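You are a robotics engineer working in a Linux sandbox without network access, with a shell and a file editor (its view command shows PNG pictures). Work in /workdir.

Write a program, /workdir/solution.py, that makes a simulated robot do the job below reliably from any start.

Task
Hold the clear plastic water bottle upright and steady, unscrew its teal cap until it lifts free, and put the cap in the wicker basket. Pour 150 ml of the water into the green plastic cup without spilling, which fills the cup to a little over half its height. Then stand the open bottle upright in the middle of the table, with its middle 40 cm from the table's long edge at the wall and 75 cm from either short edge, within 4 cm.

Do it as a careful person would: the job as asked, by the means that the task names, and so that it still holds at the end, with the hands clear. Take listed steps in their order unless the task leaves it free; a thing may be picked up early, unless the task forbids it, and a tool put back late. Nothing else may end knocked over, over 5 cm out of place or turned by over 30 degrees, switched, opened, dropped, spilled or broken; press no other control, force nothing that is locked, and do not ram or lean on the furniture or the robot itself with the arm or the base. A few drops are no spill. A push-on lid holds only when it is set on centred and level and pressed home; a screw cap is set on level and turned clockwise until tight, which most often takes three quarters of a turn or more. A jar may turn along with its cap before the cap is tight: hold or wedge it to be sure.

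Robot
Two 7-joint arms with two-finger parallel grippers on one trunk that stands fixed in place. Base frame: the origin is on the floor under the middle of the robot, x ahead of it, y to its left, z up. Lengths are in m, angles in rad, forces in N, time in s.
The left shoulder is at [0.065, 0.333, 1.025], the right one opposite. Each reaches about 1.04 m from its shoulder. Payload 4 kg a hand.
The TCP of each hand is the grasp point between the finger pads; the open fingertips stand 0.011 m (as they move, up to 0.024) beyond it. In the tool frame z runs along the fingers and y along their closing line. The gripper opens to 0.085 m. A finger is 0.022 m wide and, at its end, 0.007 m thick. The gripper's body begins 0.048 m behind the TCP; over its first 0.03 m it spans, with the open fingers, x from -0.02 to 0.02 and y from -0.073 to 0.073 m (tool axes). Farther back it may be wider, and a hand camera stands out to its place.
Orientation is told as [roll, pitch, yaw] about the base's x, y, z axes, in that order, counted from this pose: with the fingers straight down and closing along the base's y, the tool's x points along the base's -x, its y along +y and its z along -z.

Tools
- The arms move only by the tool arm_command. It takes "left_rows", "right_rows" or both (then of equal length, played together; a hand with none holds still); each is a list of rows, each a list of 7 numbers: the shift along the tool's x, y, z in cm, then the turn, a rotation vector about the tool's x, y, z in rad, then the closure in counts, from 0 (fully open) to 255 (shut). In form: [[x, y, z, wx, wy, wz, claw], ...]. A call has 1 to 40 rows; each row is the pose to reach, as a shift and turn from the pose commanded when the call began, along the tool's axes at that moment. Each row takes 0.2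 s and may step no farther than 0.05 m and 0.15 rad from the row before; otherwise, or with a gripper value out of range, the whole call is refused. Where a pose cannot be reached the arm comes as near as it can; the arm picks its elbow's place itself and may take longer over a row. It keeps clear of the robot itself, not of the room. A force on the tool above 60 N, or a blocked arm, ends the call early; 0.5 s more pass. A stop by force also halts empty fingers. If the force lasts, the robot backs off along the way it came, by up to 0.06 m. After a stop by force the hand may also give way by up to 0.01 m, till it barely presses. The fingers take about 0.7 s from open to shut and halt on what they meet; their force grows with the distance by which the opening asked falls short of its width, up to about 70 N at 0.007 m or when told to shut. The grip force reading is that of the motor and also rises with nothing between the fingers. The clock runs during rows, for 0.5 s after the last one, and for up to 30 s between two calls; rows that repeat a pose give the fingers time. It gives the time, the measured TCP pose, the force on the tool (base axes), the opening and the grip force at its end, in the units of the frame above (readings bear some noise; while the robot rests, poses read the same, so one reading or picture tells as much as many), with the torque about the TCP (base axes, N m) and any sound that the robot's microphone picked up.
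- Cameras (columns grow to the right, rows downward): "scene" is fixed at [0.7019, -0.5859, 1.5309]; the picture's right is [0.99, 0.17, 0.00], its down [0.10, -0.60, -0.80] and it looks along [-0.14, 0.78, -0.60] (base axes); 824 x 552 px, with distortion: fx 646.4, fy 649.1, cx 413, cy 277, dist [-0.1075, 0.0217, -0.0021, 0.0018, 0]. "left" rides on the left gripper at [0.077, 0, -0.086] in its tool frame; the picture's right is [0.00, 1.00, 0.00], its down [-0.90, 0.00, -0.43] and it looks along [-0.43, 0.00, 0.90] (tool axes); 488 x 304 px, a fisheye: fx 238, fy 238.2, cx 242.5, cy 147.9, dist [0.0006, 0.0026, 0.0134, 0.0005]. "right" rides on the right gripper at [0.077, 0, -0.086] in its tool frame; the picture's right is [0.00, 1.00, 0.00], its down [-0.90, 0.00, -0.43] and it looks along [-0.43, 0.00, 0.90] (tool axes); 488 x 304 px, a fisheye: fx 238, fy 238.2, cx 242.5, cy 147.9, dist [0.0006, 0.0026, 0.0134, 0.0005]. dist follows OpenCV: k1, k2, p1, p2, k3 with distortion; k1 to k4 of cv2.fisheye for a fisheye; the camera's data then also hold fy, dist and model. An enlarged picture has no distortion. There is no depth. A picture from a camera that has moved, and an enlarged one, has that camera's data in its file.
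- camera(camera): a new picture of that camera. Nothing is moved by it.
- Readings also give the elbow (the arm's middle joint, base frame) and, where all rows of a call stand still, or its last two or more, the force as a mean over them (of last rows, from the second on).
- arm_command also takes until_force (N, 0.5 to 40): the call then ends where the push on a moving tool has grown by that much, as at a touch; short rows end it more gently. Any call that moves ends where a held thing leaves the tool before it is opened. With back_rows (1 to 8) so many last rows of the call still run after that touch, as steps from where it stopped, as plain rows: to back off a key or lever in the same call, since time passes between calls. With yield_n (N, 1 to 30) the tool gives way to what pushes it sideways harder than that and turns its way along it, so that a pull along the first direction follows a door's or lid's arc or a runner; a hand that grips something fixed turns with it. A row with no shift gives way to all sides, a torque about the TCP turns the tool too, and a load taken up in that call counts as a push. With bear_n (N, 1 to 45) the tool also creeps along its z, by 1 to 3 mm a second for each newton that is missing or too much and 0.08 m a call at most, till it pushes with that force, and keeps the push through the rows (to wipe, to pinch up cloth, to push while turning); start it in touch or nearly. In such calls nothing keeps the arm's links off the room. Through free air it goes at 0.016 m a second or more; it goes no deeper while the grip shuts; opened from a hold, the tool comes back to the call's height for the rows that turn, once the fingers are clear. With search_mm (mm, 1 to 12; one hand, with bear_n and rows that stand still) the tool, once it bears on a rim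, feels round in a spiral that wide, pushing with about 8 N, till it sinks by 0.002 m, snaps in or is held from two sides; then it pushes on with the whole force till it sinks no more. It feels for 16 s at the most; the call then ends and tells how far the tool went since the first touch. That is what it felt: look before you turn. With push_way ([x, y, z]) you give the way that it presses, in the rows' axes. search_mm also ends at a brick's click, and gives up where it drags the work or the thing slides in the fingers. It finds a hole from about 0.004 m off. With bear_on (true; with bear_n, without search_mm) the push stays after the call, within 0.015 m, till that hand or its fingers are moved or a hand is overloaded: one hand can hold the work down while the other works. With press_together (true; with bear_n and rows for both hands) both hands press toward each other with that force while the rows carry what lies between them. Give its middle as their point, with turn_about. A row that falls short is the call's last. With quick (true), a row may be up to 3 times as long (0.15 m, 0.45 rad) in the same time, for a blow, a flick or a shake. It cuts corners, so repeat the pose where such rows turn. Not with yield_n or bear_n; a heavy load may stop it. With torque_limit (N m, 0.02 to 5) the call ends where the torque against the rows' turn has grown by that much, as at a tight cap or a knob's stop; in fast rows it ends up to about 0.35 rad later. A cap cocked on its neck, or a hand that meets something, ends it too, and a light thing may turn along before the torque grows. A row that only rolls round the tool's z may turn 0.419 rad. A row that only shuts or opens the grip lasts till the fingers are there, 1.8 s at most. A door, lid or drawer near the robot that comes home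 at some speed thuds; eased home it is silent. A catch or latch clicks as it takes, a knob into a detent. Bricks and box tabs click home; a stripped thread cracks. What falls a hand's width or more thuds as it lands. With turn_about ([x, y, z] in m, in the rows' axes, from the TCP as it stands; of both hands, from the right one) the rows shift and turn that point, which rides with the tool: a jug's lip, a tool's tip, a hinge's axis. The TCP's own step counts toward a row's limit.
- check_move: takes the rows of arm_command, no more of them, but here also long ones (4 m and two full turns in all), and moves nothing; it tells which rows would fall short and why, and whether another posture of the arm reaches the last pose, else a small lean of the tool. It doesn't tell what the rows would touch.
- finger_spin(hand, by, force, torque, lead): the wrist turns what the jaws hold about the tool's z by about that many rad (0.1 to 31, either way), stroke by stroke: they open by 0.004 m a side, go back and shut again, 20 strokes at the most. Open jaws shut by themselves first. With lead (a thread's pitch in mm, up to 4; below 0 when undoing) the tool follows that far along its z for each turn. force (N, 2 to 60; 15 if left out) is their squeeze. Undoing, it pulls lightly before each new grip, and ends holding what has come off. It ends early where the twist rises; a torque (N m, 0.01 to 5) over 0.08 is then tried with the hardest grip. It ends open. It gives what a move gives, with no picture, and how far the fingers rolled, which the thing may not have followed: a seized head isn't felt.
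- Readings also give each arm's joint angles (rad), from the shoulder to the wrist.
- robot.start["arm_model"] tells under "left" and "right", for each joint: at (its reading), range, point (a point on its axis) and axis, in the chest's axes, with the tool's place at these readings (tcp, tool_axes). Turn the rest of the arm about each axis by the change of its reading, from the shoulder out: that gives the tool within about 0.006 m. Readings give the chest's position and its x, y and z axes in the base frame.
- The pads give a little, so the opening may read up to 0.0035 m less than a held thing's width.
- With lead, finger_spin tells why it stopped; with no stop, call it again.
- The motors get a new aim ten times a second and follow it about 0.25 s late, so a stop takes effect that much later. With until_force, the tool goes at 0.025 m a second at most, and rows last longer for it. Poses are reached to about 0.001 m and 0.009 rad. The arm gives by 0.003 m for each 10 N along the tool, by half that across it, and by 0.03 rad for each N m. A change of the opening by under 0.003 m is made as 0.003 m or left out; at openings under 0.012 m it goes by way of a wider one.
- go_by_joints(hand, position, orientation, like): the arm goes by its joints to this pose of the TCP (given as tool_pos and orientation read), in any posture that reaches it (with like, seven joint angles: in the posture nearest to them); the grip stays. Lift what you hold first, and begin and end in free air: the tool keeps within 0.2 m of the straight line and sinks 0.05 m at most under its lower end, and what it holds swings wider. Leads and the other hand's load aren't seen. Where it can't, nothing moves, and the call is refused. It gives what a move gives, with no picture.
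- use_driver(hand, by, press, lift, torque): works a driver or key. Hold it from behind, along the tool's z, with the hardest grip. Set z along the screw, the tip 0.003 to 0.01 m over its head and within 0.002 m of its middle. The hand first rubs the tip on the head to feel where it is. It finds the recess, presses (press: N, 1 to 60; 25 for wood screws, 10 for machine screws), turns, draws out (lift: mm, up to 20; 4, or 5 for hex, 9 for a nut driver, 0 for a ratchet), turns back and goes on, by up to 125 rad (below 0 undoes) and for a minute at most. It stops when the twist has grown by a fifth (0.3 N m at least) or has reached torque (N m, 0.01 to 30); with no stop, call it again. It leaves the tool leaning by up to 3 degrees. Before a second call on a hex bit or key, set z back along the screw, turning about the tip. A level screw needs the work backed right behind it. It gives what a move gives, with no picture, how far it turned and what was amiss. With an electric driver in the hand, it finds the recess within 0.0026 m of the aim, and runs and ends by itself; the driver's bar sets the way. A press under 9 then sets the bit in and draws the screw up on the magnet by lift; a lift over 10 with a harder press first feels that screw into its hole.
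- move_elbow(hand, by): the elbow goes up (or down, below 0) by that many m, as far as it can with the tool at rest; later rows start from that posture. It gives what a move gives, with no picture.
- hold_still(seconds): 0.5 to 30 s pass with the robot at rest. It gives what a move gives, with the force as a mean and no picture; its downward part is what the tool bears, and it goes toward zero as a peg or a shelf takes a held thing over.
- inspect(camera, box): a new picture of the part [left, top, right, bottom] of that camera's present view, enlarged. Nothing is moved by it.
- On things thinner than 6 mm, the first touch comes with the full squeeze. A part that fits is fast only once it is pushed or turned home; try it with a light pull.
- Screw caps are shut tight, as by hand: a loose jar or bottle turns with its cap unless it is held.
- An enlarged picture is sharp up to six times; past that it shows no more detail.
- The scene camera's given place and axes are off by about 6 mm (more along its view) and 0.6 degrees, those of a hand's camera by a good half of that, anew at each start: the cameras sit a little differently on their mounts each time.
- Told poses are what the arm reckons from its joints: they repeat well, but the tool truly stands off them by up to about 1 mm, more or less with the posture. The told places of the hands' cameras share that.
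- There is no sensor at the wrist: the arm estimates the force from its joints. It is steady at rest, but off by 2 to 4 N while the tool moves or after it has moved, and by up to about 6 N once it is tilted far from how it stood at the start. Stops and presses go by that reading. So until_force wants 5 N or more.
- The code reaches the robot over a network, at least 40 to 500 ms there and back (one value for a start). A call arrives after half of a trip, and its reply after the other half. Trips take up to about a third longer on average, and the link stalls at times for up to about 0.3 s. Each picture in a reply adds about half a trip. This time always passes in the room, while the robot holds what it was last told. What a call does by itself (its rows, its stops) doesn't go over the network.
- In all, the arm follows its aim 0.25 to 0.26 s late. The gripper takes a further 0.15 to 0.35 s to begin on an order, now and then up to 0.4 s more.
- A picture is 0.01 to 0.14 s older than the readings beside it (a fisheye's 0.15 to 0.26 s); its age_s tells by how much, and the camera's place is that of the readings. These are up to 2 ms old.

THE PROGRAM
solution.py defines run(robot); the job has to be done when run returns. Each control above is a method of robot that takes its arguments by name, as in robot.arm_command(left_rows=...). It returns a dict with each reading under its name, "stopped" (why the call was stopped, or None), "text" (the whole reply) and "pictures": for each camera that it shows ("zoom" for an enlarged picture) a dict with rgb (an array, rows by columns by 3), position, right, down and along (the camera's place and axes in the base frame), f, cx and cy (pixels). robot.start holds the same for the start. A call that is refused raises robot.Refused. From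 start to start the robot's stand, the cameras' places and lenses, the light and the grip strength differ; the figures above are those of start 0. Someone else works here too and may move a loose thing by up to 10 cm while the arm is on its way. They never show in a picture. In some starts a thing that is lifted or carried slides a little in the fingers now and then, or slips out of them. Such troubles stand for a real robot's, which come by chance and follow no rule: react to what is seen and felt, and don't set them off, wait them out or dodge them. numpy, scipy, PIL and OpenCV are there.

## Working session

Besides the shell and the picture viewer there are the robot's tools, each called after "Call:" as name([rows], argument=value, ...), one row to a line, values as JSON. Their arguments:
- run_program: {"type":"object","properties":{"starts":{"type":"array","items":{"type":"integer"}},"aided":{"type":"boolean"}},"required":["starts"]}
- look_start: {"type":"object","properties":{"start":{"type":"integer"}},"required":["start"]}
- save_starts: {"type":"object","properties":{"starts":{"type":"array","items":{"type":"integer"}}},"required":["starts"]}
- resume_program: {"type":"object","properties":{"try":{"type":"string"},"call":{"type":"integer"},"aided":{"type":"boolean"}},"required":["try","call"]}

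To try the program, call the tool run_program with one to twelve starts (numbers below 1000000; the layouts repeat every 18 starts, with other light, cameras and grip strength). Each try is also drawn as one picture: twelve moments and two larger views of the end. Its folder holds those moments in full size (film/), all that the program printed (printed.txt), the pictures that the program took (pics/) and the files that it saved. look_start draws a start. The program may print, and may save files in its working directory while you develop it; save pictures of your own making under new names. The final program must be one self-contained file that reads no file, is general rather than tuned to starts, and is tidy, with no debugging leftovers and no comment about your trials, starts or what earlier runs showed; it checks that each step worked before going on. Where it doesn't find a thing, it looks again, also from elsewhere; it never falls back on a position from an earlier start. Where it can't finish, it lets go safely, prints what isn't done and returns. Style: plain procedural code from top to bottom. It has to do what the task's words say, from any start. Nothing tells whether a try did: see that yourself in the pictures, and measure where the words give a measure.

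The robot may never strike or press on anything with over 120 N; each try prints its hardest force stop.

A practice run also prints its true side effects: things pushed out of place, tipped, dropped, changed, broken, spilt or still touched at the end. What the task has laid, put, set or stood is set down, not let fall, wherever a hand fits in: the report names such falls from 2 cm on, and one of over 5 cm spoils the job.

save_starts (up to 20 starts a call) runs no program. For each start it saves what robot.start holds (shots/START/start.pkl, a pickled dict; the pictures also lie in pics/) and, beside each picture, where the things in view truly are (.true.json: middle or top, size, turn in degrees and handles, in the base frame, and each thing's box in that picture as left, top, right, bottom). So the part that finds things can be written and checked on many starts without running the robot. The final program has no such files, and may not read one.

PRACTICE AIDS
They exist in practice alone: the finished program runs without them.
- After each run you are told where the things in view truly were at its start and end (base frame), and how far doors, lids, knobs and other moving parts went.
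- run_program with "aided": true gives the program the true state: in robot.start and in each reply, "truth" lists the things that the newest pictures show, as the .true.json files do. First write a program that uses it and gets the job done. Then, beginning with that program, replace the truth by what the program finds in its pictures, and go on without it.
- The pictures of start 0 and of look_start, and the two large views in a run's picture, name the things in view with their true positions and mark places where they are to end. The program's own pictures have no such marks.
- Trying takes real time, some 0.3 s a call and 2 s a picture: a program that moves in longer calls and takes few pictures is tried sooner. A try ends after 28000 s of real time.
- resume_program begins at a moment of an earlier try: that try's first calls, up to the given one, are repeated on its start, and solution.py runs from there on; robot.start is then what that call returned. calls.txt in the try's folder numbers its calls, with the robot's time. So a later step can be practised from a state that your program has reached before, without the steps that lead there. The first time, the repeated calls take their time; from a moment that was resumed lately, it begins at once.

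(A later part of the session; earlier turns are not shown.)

```bash
cd /workdir/src; cat c_move.py
```

```text
# ---------------------------------------------------------------- moving and looking

def reading(hand, name):
    return state['reading'][hand + '_' + name]


def play(robot, hand, rows, **options):
    """Runs rows of shift (m) and turn in the tool's axes. Tells whether a force or torque ended them."""
    rows = [[*(100 * np.array(row[:3], float)).tolist(), *map(float, row[3:]), state['claw'][hand]] for row in rows]
    state['reading'] = robot.arm_command(**{hand + '_rows': rows}, **options)
    stopped = state['reading']['stopped']
    if stopped and 'left the tool' in stopped:
        raise Slipped(f'the {hand} hand lost its hold')
    if stopped and not options:
        raise Stuck(f'the {hand} arm was {stopped}')
    return bool(stopped)


def follow(robot, hand, poses, **options):
    for first in range(0, len(poses), 40):
        tcp, axes = tool_pose(hand)
        rows = [[*axes.T @ (p - tcp), *Rotation.from_matrix(axes.T @ a).as_rotvec()] for p, a in poses[first:first + 40]]
        if play(robot, hand, rows, **options):
            return True
    return False


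def line(start, end, step, turn, ease=True):
    """Poses from start to end, at most step and turn apart."""
    rotation = Rotation.from_matrix(end[1] @ start[1].T).as_rotvec()
    length = max(np.linalg.norm(end[0] - start[0]) / step, np.linalg.norm(rotation) / turn, 0.1)
    shares = np.linspace(0, 1, int(np.ceil(length * (1.5 if ease else 1))) + 1)[1:]
    shares = shares ** 2 * (3 - 2 * shares) if ease else shares
    return [(start[0] + s * (end[0] - start[0]), turned(rotation, s) @ start[1]) for s in shares]


def move(robot, hand, position, axes=None, step=0.04, turn=0.13, within=0.01):
    start = tool_pose(hand)
    follow(robot, hand, line(start, (position, start[1] if axes is None else axes), step, turn))
    if np.linalg.norm(tool_pose(hand)[0] - position) > within:
        raise Stuck(f'the {hand} hand cannot reach {np.round(position, 2)}')


def rise(robot, hand, height, **options):
    """Straight up, till the TCP is at least this high over the table."""
    tcp = tool_pose(hand)[0]
    if tcp[2] < state['table'][2] + height - 0.002:
        move(robot, hand, np.r_[tcp[:2], state['table'][2] + height], **options)


def feel_down(robot, hand, way, force):
    """Lowers the hand by this much at most, and tells whether it touched something."""
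    tcp, axes = tool_pose(hand)
    return follow(robot, hand, line((tcp, axes), (tcp - way * UP, axes), 0.003, 1, ease=False), until_force=force)


def roll(robot, hand, angle):
    for _ in range(2):
        play(robot, hand, [[0, 0, 0, 0, 0, a] for a in np.linspace(0, angle / 2, 6)[1:]])


def grip(robot, hand, claw):
    """Sets the closure and gives the grip force. Letting go on purpose is no slip."""
    state['claw'][hand] = int(claw)
    state['reading'] = robot.arm_command(**{hand + '_rows': [[0, 0, 0, 0, 0, 0, int(claw)]] * 2})
    return reading(hand, 'gripper_force')


def wait(robot, seconds):
    state['reading'] = robot.hold_still(seconds=seconds)


def change_posture(robot, hand, position, axes, like):
    with warnings.catch_warnings():
        warnings.simplefilter('ignore')
        orientation = Rotation.from_matrix(axes @ FINGERS_DOWN).as_euler('xyz')
    state['reading'] = robot.go_by_joints(hand=hand, position=np.array(position, float).tolist(),
                                          orientation=orientation.tolist(), like=like)
    if state['reading']['stopped']:
        error = Slipped if 'left the tool' in state['reading']['stopped'] else Stuck
        raise error(f"the {hand} arm was {state['reading']['stopped']}")


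def corrected(pic, camera):
    if camera not in state['mount']:
        return pic
    return dict(pic, position=np.array(pic['position']) + tool_pose(camera)[1] @ state['mount'][camera])


def look(robot, camera):
    return corrected(robot.camera(camera=camera)['pictures'][camera], camera)


def zoom(robot, camera, pic, point, half):
    """An enlarged picture of what lies within half of this point, as pic shows it."""
    size = np.array(pic['rgb'].shape[1::-1])
    reach = min(half * pic['f'] / np.linalg.norm(point - pic['position']), size[1] / 2)
    middle = np.clip(pixels(pic, point), reach, size - reach)
    reply = robot.inspect(camera=camera, box=[int(v) for v in (*middle - reach, *middle + reach)])
    return corrected(reply['pictures']['zoom'], camera)


def survey_view(robot, aside=0.0):
    """Takes the left hand up to where its camera overlooks the table, and gives the picture."""
    if 'table' in state:
        rise(robot, 'left', 0.33, within=0.1)
    eye = np.array([0.40, 0.2 + aside, 1.44])
    change_posture(robot, 'left', *viewing_pose(eye, eye + [0.32, -aside / 2, -0.65], np.array([1.0, 0, 1])),
                   like=[0.5, -0.3, -0.1, 1.6, 0.3, 1.2, -0.6])
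    return look(robot, 'left')


def search(robot, name, find, pic, near=None):
    """Finds a thing in this picture; failing that, in new ones from other places."""
    found = find(pic, near)
    for aside in (0.0, 0.12, -0.12):
        if found is None:
            found = find(survey_view(robot, aside))
        if found is None and aside == 0:
            found = find(look(robot, 'scene'))
    if found is None:
        raise Stuck(f'the {name} is nowhere to be seen')
    return found


# ---------------------------------------------------------------- where there is room

def in_basket(points):
    """Places in the basket's own axes."""
    return (points - state['basket'][:3]) @ turned(UP, state['basket'][3])


def room_for_hand(feet, along):
    """The gap to cup and basket of the right hand that holds the bottle at these feet, its fingers along."""
    room = np.inf
    for back, radius in ((0.0, 0.058), (0.04, 0.073), (0.1, 0.073), (0.16, 0.073), (0.24, 0.055), (0.32, 0.055)):
        points = feet - back * along
        beyond = abs(in_basket(points)[..., :2]) - BASKET_HALF
        to_basket = np.linalg.norm(np.maximum(beyond, 0), axis=-1) + np.minimum(beyond.max(-1), 0)
        room = np.minimum(room, np.minimum(to_basket, apart(points, state['cup']) - RIM_RADIUS) - radius)
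    return room


def right_reaches(feet, along):
    wrist = apart(feet - WRIST_TO_TCP * along, SHOULDERS['right'])
    return (wrist > 0.275) & (wrist < 0.69)


def left_reaches(points):
    """Whether the left hand gets there with its fingers straight down."""
    return np.linalg.norm(points + WRIST_TO_TCP * UP - SHOULDERS['left'], axis=-1) < 0.693


def best_hold(feet, cost):
    """Of these places for the bottle, the best one, and the way that the right fingers point there."""
    yaws = np.radians(np.arange(-40, 71, 5))
    feet, along = feet[:, None], heading(yaws)
    total = cost[:, None] + 0.03 * abs(yaws - 0.3) - 3 * np.minimum(room_for_hand(feet, along), 0.03)
    total += ~(right_reaches(feet, along) & right_reaches(feet - 0.12 * along, along))
    place, yaw = np.unravel_index(total.argmin(), total.shape)
    return feet[place, 0], along[yaw]
```

```bash
cd /workdir/src; cat d_steps.py; cat z_debug.py
```

```text
# ---------------------------------------------------------------- the table and what is on it

def survey(robot):
    """Checks the hands' cameras against their fingers, then finds the table, bottle, cup and basket."""
    for hand in ('left', 'right'):
        if reading(hand, 'gripper_width') < 0.083:
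            grip(robot, hand, 0)
        error = mount_error(look(robot, hand), hand)
        if error is None:
            roll(robot, hand, -0.8)
            error = mount_error(look(robot, hand), hand)
        state['mount'][hand] = np.zeros(3) if error is None else error
    for aside in (0.0, -0.12, 0.12):
        pic = survey_view(robot, aside)
        table = find_table(pic)
        if table is not None:
            break
    else:
        raise Stuck('the edges of the table are nowhere to be seen')
    state['table'] = table
    for name, find in (('bottle', find_bottle), ('cup', find_cup), ('basket', find_basket)):
        state[name] = search(robot, name, find, pic)
    change_posture(robot, 'right', [0.49, 0.0, table[2] + 0.37], frame(heading(0.2), UP),
                   like=[0.6, 0.4, -0.4, 2.4, -0.6, -1.4, 0.3])


# ---------------------------------------------------------------- holding and carrying the bottle

def holds_bottle():
    return reading('right', 'gripper_force') > 3 and reading('right', 'gripper_width') > 0.055


def squeeze_bottle(robot):
    """Closes on the thin bottle firmly, but short of crushing it; in one go, since small changes overshoot."""
    grip(robot, 'right', BOTTLE_CLOSURE)
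    if not holds_bottle():
        raise Slipped('the right hand closed on nothing')
    state['ring'] = np.array([RING_HEIGHT - GRIP_HEIGHT, 0, 0])


def centre_on_bottle(robot):
    """Puts the open right hand exactly round the bottle that stands between its fingers, if it does."""
    tcp, axes = tool_pose('right')
    foot, score = fit_label(look(robot, 'right'), np.r_[tcp[:2], state['table'][2]])
    if score < 0.03 or abs(foot[2] - state['table'][2]) > 0.008:
        return False
    state['bottle'] = np.r_[foot[:2], state['table'][2]]
    move(robot, 'right', state['bottle'] + GRIP_HEIGHT * UP, frame(axes[:, 2] * [1, 1, 0], UP), step=0.01)
    return True


def approach_bottle(robot):
    """Brings the open right hand round the bottle, looking on the way. Gives up if the bottle has moved."""
    foot, along = best_hold(state['bottle'][None], np.zeros(1))
    axes = frame(along, UP)
    rise(robot, 'right', 0.32, within=0.05)
    move(robot, 'right', foot - 0.12 * along + 0.32 * UP, axes, within=0.04)
    for back, height in ((0.12, 0.17), (0.07, GRIP_HEIGHT)):
        move(robot, 'right', foot - back * along + height * UP, axes, within=0.04)
        pic = look(robot, 'right')
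        state['bottle'] = search(robot, 'bottle', find_bottle, pic, foot)
        seen, score = fit_label(pic, state['bottle'])
        if apart(state['bottle'], foot) > 0.03 or score < 0.025:
            return False
        foot = state['bottle'] = seen
    state['table'][2] = foot[2]
    move(robot, 'right', foot - 0.06 * along + GRIP_HEIGHT * UP, step=0.015)
    move(robot, 'right', foot + GRIP_HEIGHT * UP, step=0.015)
    return True


def take_bottle(robot):
    """Grips the standing bottle anew with the right hand, which may be round it already."""
    grip(robot, 'right', 0)
    near = apart(tool_pose('right')[0], state['bottle']) < 0.02
    for _ in range(5):
        if (near or approach_bottle(robot)) and centre_on_bottle(robot):
            return squeeze_bottle(robot)
        near = False
    raise Stuck('the right hand did not get round the bottle')


def carry_bottle(robot, foot, along):
    """Carries the bottle upright to over this place: just clear of the table, or over cup and basket."""
    start, end = tool_pose('right'), (foot + GRIP_HEIGHT * UP, frame(along, UP))
    free = all(room_for_hand(p, a[:, 2]) > 0.01 for p, a in line(start, end, 0.02, 0.1))
    lift = 0.02 if free else BASKET_HEIGHT + 0.035
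    rise(robot, 'right', GRIP_HEIGHT + lift, step=0.02, within=0.03)
    move(robot, 'right', end[0] + lift * UP, end[1], step=0.025, turn=0.08, within=0.03)
    if not holds_bottle():
        raise Slipped('the bottle has left the right hand')


def set_bottle_down(robot):
    tcp = tool_pose('right')[0]
    foot = np.r_[tcp[:2], state['table'][2]]
    if tcp[2] > foot[2] + GRIP_HEIGHT + 0.05:
        move(robot, 'right', foot + (GRIP_HEIGHT + 0.045) * UP, step=0.02)
    if not feel_down(robot, 'right', tool_pose('right')[0][2] - foot[2] - GRIP_HEIGHT + 0.02, 5):
        raise Stuck('the bottle did not meet the table')
    state['bottle'] = foot


# ---------------------------------------------------------------- the cap

def holds_cap():
    return state['claw']['left'] == 255 and 0.012 < reading('left', 'gripper_width') < 0.04


def left_hand_over_table(robot):
    """Readies the left hand, fingers down, with its wrist in the middle of its travel."""
    rise(robot, 'left', 0.33, within=0.1)
    change_posture(robot, 'left', [0.45, 0.25, state['table'][2] + 0.42], frame(-UP, heading(0.0)),
                   like=[0.6, 0.3, 0.45, 1.1, -0.15, 1.8, -0.25])


def bring_bottle_in_reach(robot):
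    """Stands the bottle, in the right hand, where the left hand can come down on its cap."""
    if not holds_bottle():
        take_bottle(robot)
    if left_reaches(state['bottle'] + (CAP_TOP + 0.06) * UP):
        return
    feet = places(None, 0.01)
    feet = feet[left_reaches(feet + (CAP_TOP + 0.068) * UP) & (feet[:, 0] > state['table'][0] - TABLE_DEPTH / 2 + 0.11)]
    carry_bottle(robot, *best_hold(feet, apart(feet, state['bottle'])))
    set_bottle_down(robot)
    take_bottle(robot)


def sight_cap(robot):
    """The top of the cap, seen from above from two opposite sides; the wrist is then wound up for the turn."""
    top = state['bottle'] + CAP_TOP * UP
    left_hand_over_table(robot)
    move(robot, 'left', top + 0.06 * UP, within=0.02)
    seen = []
    for turn in (0, np.pi):
        if turn:
            roll(robot, 'left', turn)
        pic = zoom(robot, 'left', look(robot, 'left'), top, 0.04)
        middle, score = fit_cap(pic, top)
        if score < 0.12:
            return None
        sight = middle - pic['position']
        seen.append(middle + sight * (top[2] - middle[2]) / sight[2])
    return np.mean(seen, 0) if apart(*seen) < 0.015 else None


def twist_cap_off(robot, top, press):
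    """Grips the cap and gives it most of a turn. Tells whether it then lifts free."""
    axes = frame(-UP, tool_pose('left')[1][:, 0])
    grip(robot, 'left', 100)
    move(robot, 'left', top + 0.03 * UP, axes, step=0.01)
    move(robot, 'left', top + 0.01 * UP, axes, step=0.005)
    grip(robot, 'left', 255)
    if not holds_cap():
        return False
    play(robot, 'left', [[0, 0, press, 0, 0, 0]] * 2)
    slack = reading('left', 'moment')[2]
    play(robot, 'left', [[0, 0, 0, 0, 0, -a] for a in np.linspace(0.04, 0.56, 14)])
    if abs(reading('left', 'moment')[2] - slack) > 0.42:
        return False
    play(robot, 'left', [[0, 0, -press, 0, 0, 0]])
    for _ in range(2):
        play(robot, 'left', [[0, 0, -0.004 * a / (2 * np.pi), 0, 0, -a] for a in np.linspace(0.2, 2.6, 13)])
    if not play(robot, 'left', [[0, 0, -z, 0, 0, 0] for z in np.linspace(0.002, 0.014, 7)], until_force=9):
        return holds_cap()
    return False


def unscrew_cap(robot):
    """Takes the cap off while the right hand holds the bottle. Pressing down helps to keep the bottle from turning."""
    for press in (0.003, 0.005, 0.005, 0.007):
        bring_bottle_in_reach(robot)
        top = sight_cap(robot)
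        if top is not None and twist_cap_off(robot, top, press):
            state['capped'] = False
            rise(robot, 'left', CAP_TOP + 0.06, step=0.015, within=0.03)
            return roll(robot, 'left', 2.6)
        grip(robot, 'left', 0)
        rise(robot, 'left', CAP_TOP + 0.06, within=0.03)
        take_bottle(robot)
    raise Stuck('the cap does not come off')


def come_over_basket(robot):
    """Brings the left hand down to just over the basket's rim, looking on the way. Gives up if the basket has moved."""
    for height in (0.29, 0.17):
        foot, lengthwise = state['basket'][:3], heading(state['basket'][3])
        move(robot, 'left', foot - 0.04 * lengthwise + height * UP, frame(-UP, lengthwise), within=0.03)
        state['basket'] = search(robot, 'basket', find_basket, look(robot, 'left'), foot)
        if apart(state['basket'][:3], foot) > 0.025 or apart(tool_pose('left')[0], foot) > 0.08:
            return False
    return True


def lay_cap_in_basket(robot):
    """Sets the held cap down on the basket's floor."""
    for _ in range(4):
        rise(robot, 'left', 0.29, within=0.03)
        if come_over_basket(robot):
            break
    else:
        raise Stuck('the basket does not stay in place')
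    move(robot, 'left', np.r_[tool_pose('left')[0][:2], state['table'][2] + 0.06], step=0.02)
    if not feel_down(robot, 'left', 0.05, 6):
        raise Stuck("the cap did not meet the basket's floor")
    grip(robot, 'left', 110)
    rise(robot, 'left', 0.18, within=0.03)
    grip(robot, 'left', 0)


def stow_cap(robot):
    lay_cap_in_basket(robot)
    cap = find_cap(look(robot, 'left'), state['basket'][:3], 0.018)
    if cap is None or (abs(in_basket(cap)[:2]) > BASKET_HALF).any():
        raise Stuck('the cap is not in the basket')


# ---------------------------------------------------------------- pouring

def pouring_way():
    """The way that the right fingers point while pouring; the bottle's mouth tips to their left."""
    yaws = np.radians(np.arange(-40, 71, 5))
    along = heading(yaws)
    feet = state['cup'] - 0.125 * np.cross(UP, along)
    cost = abs(yaws - 0.25) + 9 * ~(right_reaches(feet, along) & right_reaches(feet - 0.03 * along, along))
    return along[(cost + 9 * (room_for_hand(feet, along) < 0.005)).argmin()]


def watch_cup(robot, along):
    """Sets the left camera opposite the bottle, looking down into the cup. Gives its picture."""
    toward = turned(UP, np.radians(105)) @ along
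    target = state['cup'] + 0.08 * UP
    eye = target + 0.32 * (np.cos(np.radians(59)) * toward + np.sin(np.radians(59)) * UP)
    position, axes = viewing_pose(eye, target, turned(UP, np.radians(-70)) @ toward)
    move(robot, 'left', position + 0.08 * toward + 0.06 * UP, axes, within=0.06)
    move(robot, 'left', position, axes, within=0.04)
    return look(robot, 'left')


def left_hand_aside(robot):
    rise(robot, 'left', 0.3, within=0.1)
    move(robot, 'left', np.array([0.45, 0.33, state['table'][2] + 0.42]), frame(-UP, heading(0.0)), within=0.1)


def beside_cup(along, tilt):
    """The right hand's pose, high beside the cup, with the bottle tipped towards it by this many degrees."""
    return (state['cup'] - 0.125 * np.cross(UP, along) + 0.17 * UP, turned(-along, np.radians(tilt)) @ frame(along, UP))


def pouring_pose(along, tilt):
    """The right hand's pose with the bottle's lip over the cup's middle, and shoulder and foot clear."""
    angle, ahead = np.radians(tilt), np.cross(UP, along)
    axes = turned(-along, angle) @ frame(along, UP)
    over = max(0.015, 0.015 + 0.045 / np.tan(angle), 0.07 + MOUTH_HEIGHT * np.cos(angle) - CUP_HEIGHT)
    lip = state['cup'] + 0.005 * ahead + (CUP_HEIGHT + over) * UP
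    mouth = lip + MOUTH_RADIUS * (np.sin(angle) * UP - np.cos(angle) * ahead)
    return mouth - axes @ (state['ring'] + [MOUTH_HEIGHT - RING_HEIGHT, 0, 0]), axes


def tip(robot, along, tilts):
    follow(robot, 'right', [pouring_pose(along, tilt) for tilt in tilts])


def stand_upright(robot, along):
    move(robot, 'right', *beside_cup(along, 62), step=0.012, turn=0.04, within=0.03)
    move(robot, 'right', *beside_cup(along, 0), turn=0.07, within=0.03)


def inspect_cup(robot, pic):
    """Millilitres in the cup, or None if it has moved. Also notes how the bottle now sits in the fingers."""
    rim = state['cup'] + CUP_HEIGHT * UP
    close = zoom(robot, 'left', pic, rim + 0.002 * UP, 0.06)
    seen, fit = fit_rim(close, rim)
    if fit < 0.4 or apart(seen, rim) > 0.008:
        return None
    ring, score = fit_ring(close)
    if score > 0.06 and np.linalg.norm(ring - state['ring']) > 0.003:
        state['ring'] = ring
    return water_in_cup(close, seen)


def line_up_with_cup(robot):
    """Brings the tipped bottle over the cup. Gives the way of the fingers and the left camera's picture."""
    for _ in range(4):
        left_hand_aside(robot)
        along, cup = pouring_way(), state['cup']
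        carry_bottle(robot, beside_cup(along, 0)[0] - 0.17 * UP, along)
        pic = watch_cup(robot, along)
        state['cup'] = search(robot, 'cup', find_cup, pic, cup)
        if apart(state['cup'], cup) > 0.025:
            continue
        rim, fit = fit_rim(zoom(robot, 'left', pic, state['cup'] + 0.1 * UP, 0.07), state['cup'] + CUP_HEIGHT * UP)
        if fit < 0.4:
            continue
        state['cup'] = np.r_[rim[:2], state['table'][2]]
        move(robot, 'right', *beside_cup(along, 0), step=0.02, within=0.02)
        move(robot, 'right', *beside_cup(along, 62), turn=0.07)
        move(robot, 'right', *pouring_pose(along, 70), step=0.012, turn=0.04)
        if inspect_cup(robot, pic) is not None:
            return along, pic
        stand_upright(robot, along)
    raise Stuck('the bottle cannot be lined up with the cup')


def pour_most(robot, along, pic):
    """Tips the bottle for a thin, steady stream till the cup is nearly filled to the mark. Gives the last tilt."""
    tip(robot, along, np.linspace(70, 75, 5))
    tilt, before, then = 75, None, state['reading']['time_s']
    while tilt < 110:
        volume = inspect_cup(robot, pic)
        if volume is None:
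            break
        period = max(state['reading']['time_s'] - then, 1)
        flow = 0 if before is None else min(max(volume - before, 0) / period, 30 if before else 12)
        if volume + flow * (0.6 + period) > WANTED_ML - 5:
            break
        before, then = volume, state['reading']['time_s']
        wanted = np.clip((WANTED_ML - volume) / 4, 6, 14)
        tilt += np.clip(0.08 * (wanted - flow) + 0.03 * flow * period, -1.5, 1.0)
        tip(robot, along, [tilt])
    return tilt


def top_up(robot, along, pic, tilt):
    """Lets the water settle and adds short dashes till the amount is right. Gives the amount, if the cup stayed."""
    for dashes_left in range(6, -1, -1):
        tip(robot, along, [tilt - 3, tilt - 6, tilt - 7])
        wait(robot, 3)
        volume = inspect_cup(robot, pic)
        if volume is None or volume > WANTED_ML - 4 or tilt > 110 or not dashes_left:
            break
        tilt += min(WANTED_ML - volume, 30) / 30
        tip(robot, along, [*np.linspace(tilt - 7, tilt, 7)[1:], *[tilt] * 3])
    tip(robot, along, np.linspace(tilt - 7, 70, 10))
    wait(robot, 2)
    return volume


def pour(robot):
    for _ in range(3):
        if not holds_bottle():
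            take_bottle(robot)
        along, pic = line_up_with_cup(robot)
        volume = top_up(robot, along, pic, pour_most(robot, along, pic))
        stand_upright(robot, along)
        if volume is not None:
            state['poured'] = volume
            return left_hand_aside(robot)
    raise Stuck('the cup does not stay in view')


# ---------------------------------------------------------------- the whole job

def stand_bottle_in_the_middle(robot):
    feet = state['table'] + grid(*[np.arange(-0.02, 0.021, 0.01)] * 2, [0.0])
    feet = feet[apart(feet, state['table']) < 0.023]
    foot, along = best_hold(feet, apart(feet, state['table']))
    carry_bottle(robot, foot, along)
    set_bottle_down(robot)
    grip(robot, 'right', 0)
    move(robot, 'right', tool_pose('right')[0] - 0.12 * along, step=0.02, within=0.05)
    pic = look(robot, 'right')
    state['bottle'] = search(robot, 'bottle', find_bottle, pic, foot)
    rise(robot, 'right', 0.3, within=0.1)


def run(robot):
    state.clear()
    state.update(reading=robot.start, claw={'left': 0, 'right': 0}, mount={}, capped=True)
    try:
        for step in (survey, unscrew_cap, stow_cap, pour, stand_bottle_in_the_middle):
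            step(robot)
    except (Stuck, robot.Refused) as why:
        print('Not done:', step.__name__, why)


# ---- debug harness (not part of the program)
import pickle as _pk, time as _time
np.set_printoptions(precision=4, suppress=True, linewidth=200)
_T = {}
_print = print
_LOG = open('log.txt', 'w')
def _log(*a):
    _print(*a, file=_LOG, flush=True)
_N = [0]
def _truth(r):
    for t in r.get('truth', []) or []:
        if t['name'] in ('water bottle', 'plastic cup', 'wicker basket') or (t['name'] == 'bottle cap' and abs(t['size'][0] - 0.033) < 0.002 and abs(t['size'][2] - 0.016) < 0.002):
            old = _T.get(t['name'])
            if old and t['name'] in ('plastic cup', 'wicker basket') and np.linalg.norm(np.subtract(old['centre'], t['centre'])) > 0.003:
                _log('   !!MOVED', t['name'], old['centre'], t['centre'], t['yaw']); print('!!MOVED', t['name'], _N[0])
            _T[t['name']] = t
def _tr():
    if 'water bottle' not in _T: return ''
    b = _T['water bottle']; p, R = tool_pose('right')
    return f" B={b['centre']} tilt={b['tilt']} yaw={b['yaw']} inR={np.round(1000 * R.T @ (np.array(b['centre']) - p))} cap={_T.get('bottle cap', {}).get('centre')}"
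class _Robot:
    def __init__(s, r): s.r = r; s.start = r.start; s.Refused = r.Refused
    def __getattr__(s, n):
        def call(**k):
            r = getattr(s.r, n)(**k); _truth(r); _N[0] += 1
            heard = [l for l in r['text'].split('\n') if l.startswith('heard')]
            if n in ('arm_command', 'go_by_joints', 'hold_still'):
                h = 'left' if 'left_rows' in k or k.get('hand') == 'left' else 'right'
                state['reading'] = r
                _log(f"  #{_N[0]} {r['time_s']} {n[:3]} {h[0]} n={len(k.get(h + '_rows', []))} p={r[h + '_tool_pos']} c={state['claw'][h]} w={r[h + '_gripper_width']} g={r[h + '_gripper_force']} F={r.get(h + '_mean force', r[h + '_ft_force'])} Mz={r[h + '_moment'][2]} q={np.round(r[h + '_joint angles'], 1).tolist()}{_tr()}", heard or '', (r['stopped'] or '')[:75])
            return r
        return call
def _wrap(name, save=False):
    f = globals()[name]
    def g(*a, **k):
        t = _time.process_time()
        if not save: _log(f'>> {name}')
        out = f(*a, **k)
        if save:
            _log(f'  #{_N[0]} {name} -> {out} cpu={_time.process_time() - t:.2f}')
            _pk.dump({'args': a, 'kw': k, 'out': out, 'state': {x: y for x, y in state.items() if x != 'reading'}, 'reading': {x: y for x, y in state['reading'].items() if x not in ('pictures', 'arm_model')}, 'truth': dict(_T)}, open(f'd_{_N[0]:03d}_{name}.pkl', 'wb'))
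        return out
    g.__name__ = name
    globals()[name] = g
for _n in ('mount_error', 'find_table', 'find_bottle', 'find_cap', 'find_cup', 'find_basket', 'fit_label', 'fit_cap', 'fit_rim', 'fit_ring', 'water_in_cup'): _wrap(_n, True)
for _n in ('survey', 'take_bottle', 'approach_bottle', 'carry_bottle', 'set_bottle_down', 'sight_cap', 'twist_cap_off', 'stow_cap', 'line_up_with_cup', 'stand_upright', 'pour', 'pour_most', 'top_up', 'stand_bottle_in_the_middle', 'pick_up_cap'):
    if _n in globals(): _wrap(_n)
_run = run
def run(robot):
    _T.clear(); _N[0] = 0; _truth(robot.start)
    _run(_Robot(robot))
    print('END', {k: v for k, v in state.items() if k in ('poured', 'table', 'bottle', 'cup')})
```

```bash
cd /workdir; cat dev/x16.py; echo ------; cat dev/x17.py; echo -----; cat dev/summ.py; cat dev/mk5.sh; ls runs | tail -20
```

```text
def run(robot):
    T = {t['name']: t for t in robot.start['truth']}
    b = np.array(T['water bottle']['centre']); b[2] = 0.79
    state.update(claw={'left': 0, 'right': 0}, mount={}, table=np.array([0.85, 0.1, 0.79]), reading=robot.start)
    along = heading(0.28); axes = frame(along, UP)
    left_hand_over_table(robot)
    move(robot, 'left', tool_pose('left')[0] + [0, 0.1, 0.05], within=0.2)
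    change_posture(robot, 'right', [0.49, 0.0, 0.79 + 0.37], frame(heading(0.2), UP), like=[0.6, 0.4, -0.4, 2.4, -0.6, -1.4, 0.3])
    move(robot, 'right', b - 0.09 * along + 0.3 * UP, axes)
    move(robot, 'right', b - 0.09 * along + 0.1 * UP, axes)
    move(robot, 'right', b + 0.1 * UP, axes, step=0.015)
    def bottle():
        return [x for x in state['reading']['truth'] if x['name'] == 'water bottle'][0]
    def flag():
        r = state['reading']
        return ('CRACK' if 'crack' in r['text'] else '') + ('S' if r['stopped'] else '')
    def st():
        r = state['reading']; p, R = tool_pose('right')
        return f"{r['right_gripper_width'] * 1000 - 60:.1f}/{r['right_gripper_force']:.0f}" + flag()
    def inr():
        p, R = tool_pose('right'); t = bottle()
        return f"{st()} {np.round(1000 * R.T @ (np.array(t['centre']) - p)).astype(int).tolist()} t{t['tilt']}"
    def cmd(rows, hand='left', **k):
        state['reading'] = robot.arm_command(**{hand + '_rows': [[*r, state['claw'][hand]] for r in rows]}, **k)
    grip(robot, 'right', 68); o = [st()]
    if EASE: grip(robot, 'right', EASE); o.append(st())
    print('grip', o)
    o = []
    for i in range(1):
        cmd([[x, 0, 0, 0, 0, 0] for x in np.linspace(1, 20, 10)], 'right'); o.append(inr())
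        cmd([[0, 0, 0, 0, 0, -x] for x in np.linspace(0.07, 1.65, 24)], 'right'); o.append(inr())
        cmd([[0, 0, 0, 0, 0, x] for x in np.linspace(0.07, 1.65, 24)], 'right')
        cmd([[-x, 0, 0, 0, 0, 0] for x in np.linspace(1, 20, 10)], 'right'); o.append(inr())
    print(' | '.join(o))
    move(robot, 'right', np.array([0.6, 0.12, 0.915]), step=0.02, within=0.1)
    move(robot, 'right', np.array([0.6, 0.12, 0.889]), step=0.01)
    foot = np.r_[bottle()['centre'][:2], 0.79]
    move(robot, 'left', foot + 0.3 * UP, within=0.03)
    roll(robot, 'left', -2)
    a = frame(-UP, tool_pose('left')[1][:, 0])
    grip(robot, 'left', 100)
    move(robot, 'left', foot + 0.266 * UP, a, step=0.02)
    move(robot, 'left', foot + 0.246 * UP, a, step=0.005)
    grip(robot, 'left', 255); m0 = reading('left', 'moment')[2]
    o = []
    for i in range(22):
        cmd([[0, 0, 0, 0, 0, x] for x in (0.04, 0.08, 0.12, 0.16)]); o.append(f"{st()}:{reading('left', 'moment')[2] - m0:.2f}")
    print(' '.join(o), bottle()['yaw'])
    o = []
    cmd([[0] * 6] * 6, bear_n=PRESS)
    for i in range(10):
        cmd([[0, 0, 0, 0, 0, -x] for x in (0.03, 0.06, 0.09)], bear_n=PRESS); o.append(f"{st()}:{reading('left', 'moment')[2] - m0:.2f}/F{reading('left', 'ft_force')[2]:.0f}/y{bottle()['yaw']:.0f}")
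    print(' '.join(o))
    wait(robot, 1)
------

def run(robot):
    T = {t['name']: t for t in robot.start['truth']}
    b = np.array(T['water bottle']['centre']); b[2] = 0.79
    state.update(claw={'left': 0, 'right': 0}, mount={}, table=np.array([0.85, 0.1, 0.79]), reading=robot.start)
    along = heading(0.28); axes = frame(along, UP)
    rng = np.random.default_rng(int(robot.start['right_tool_pos'][0] * 1e4))
    move(robot, 'left', tool_pose('left')[0] + [0, 0.2, 0.05], within=0.2)
    change_posture(robot, 'right', [0.49, 0.0, 0.79 + 0.37], frame(heading(0.2), UP), like=[0.6, 0.4, -0.4, 2.4, -0.6, -1.4, 0.3])
    move(robot, 'right', b - 0.09 * along + 0.3 * UP, axes)
    move(robot, 'right', b - 0.09 * along + 0.1 * UP, axes)
    move(robot, 'right', b + 0.1 * UP, axes, step=0.015)
    def go(c):
        cs = c if isinstance(c, list) else [c, c]
        state['claw']['right'] = cs[-1]
        r = state['reading'] = robot.arm_command(right_rows=[[0, 0, 0, 0, 0, 0, k] for i, k in enumerate(cs)])
        return r['right_gripper_width'] * 1000 - 60, r['right_gripper_force'], ('CRACK' if 'crack' in r['text'] else '') + ('S' if r['stopped'] else '')
    def bottle():
        return [x for x in state['reading']['truth'] if x['name'] == 'water bottle'][0]
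    res = []
    for n in range(N):
        t = bottle(); flat = (t['yaw'] + 106 - 2) % 30 + 2
        dy, ds = rng.uniform(-1, 1) * YAW, rng.uniform(-1, 1) * SIDE
        move(robot, 'right', np.r_[t['centre'][:2], 0.89] + ds / 1000 * np.cross(UP, along), frame(heading(np.radians(flat + dy)), UP), step=0.015)
        o = [go(c) for c in SEQ]
        o2 = go(0)
        if any(x[2] for x in o) or 'CRACK' in o2[2] or not 4.5 < o[-1][1] < 17:
            print('ANOMALY', n, f'yaw {dy:.1f} side {ds:.1f}', [f'{x[0]:.1f}/{x[1]:.0f}{x[2]}' for x in o], o2[2])
            if any('CRACK' in x[2] for x in o + [o2]) or go(68)[1] < 3: break
            go(0)
        else:
            res.append((dy, o[-1][1]))
    print(len(res), ' '.join(f'{d:.1f}:{f:.0f}' for d, f in sorted(res)))
-----
import sys,re,os
for d in sys.argv[1:]:
    f=d+'/log.txt' if os.path.exists(d+'/log.txt') else d+'/printed.txt'
    L=open(f).read().split('\n'); print('==',d)
    grips=[]; pour=[]; tilt=None; other=[]; steps=[]
    lastc=None
    for l in L:
        m=re.match(r'\s+#(\d+) ([\d.]+) (\w+) (\w) n=(\d+) p=\[(.*?)\] c=(\d+) w=([\d.]+) g=([\d.]+)',l)
        if m:
            t=re.search(r'tilt=(\d+)',l); tilt=t and int(t[1])
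            if m[4]=='r':
                c=int(m[7])
                if c!=lastc and c>50: grips.append(f'{c}:{float(m[8])*1000:.1f}/{m[9]}')
                lastc=c
            if 'heard' in l or ('stopped' in l and 'as much as' not in l): other.append(l[:20]+l[l.find('cap='):])
        m=re.match(r'\s+#(\d+) water_in_cup -> ([\d.]+)',l)
        if m and (float(m[2])>0 or pour): pour.append(f'{tilt}:{float(m[2]):.0f}')
        if l.startswith('>>'): steps.append(l[3:].replace('_bottle','').replace('_with_cup','').replace('_in_the_middle',''))
        m=re.match(r'\s+#(\d+) (fit_ring|fit_rim|fit_cap) -> \(array\(\[(.*?)\]\), np.float\d+\(([\d.]+)',l)
        if m: other.append(f'{m[2][4:]} {m[3].replace(" ","")} {float(m[4]):.2f}')
        if 'MOVED' in l or 'Not done' in l: other.append(l)
    print(' steps',' '.join(steps)); print(' grips',' '.join(grips)); print(' pour',' '.join(pour)); print(' ',' | '.join(other))
cd /workdir; cat src/a_head.py src/b_see.py src/c_move.py src/d_steps.py dev/$1.py > solution.py; echo "$2" >> solution.py
052_start4
052_start6
053_start20
053_start21
053_start22
053_start23
053_start24
053_start25
053_start26
053_start27
053_start28
053_start29
054_start20
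054_start21
054_start22
054_start23
054_start24
054_start25
054_start26
054_start27
```

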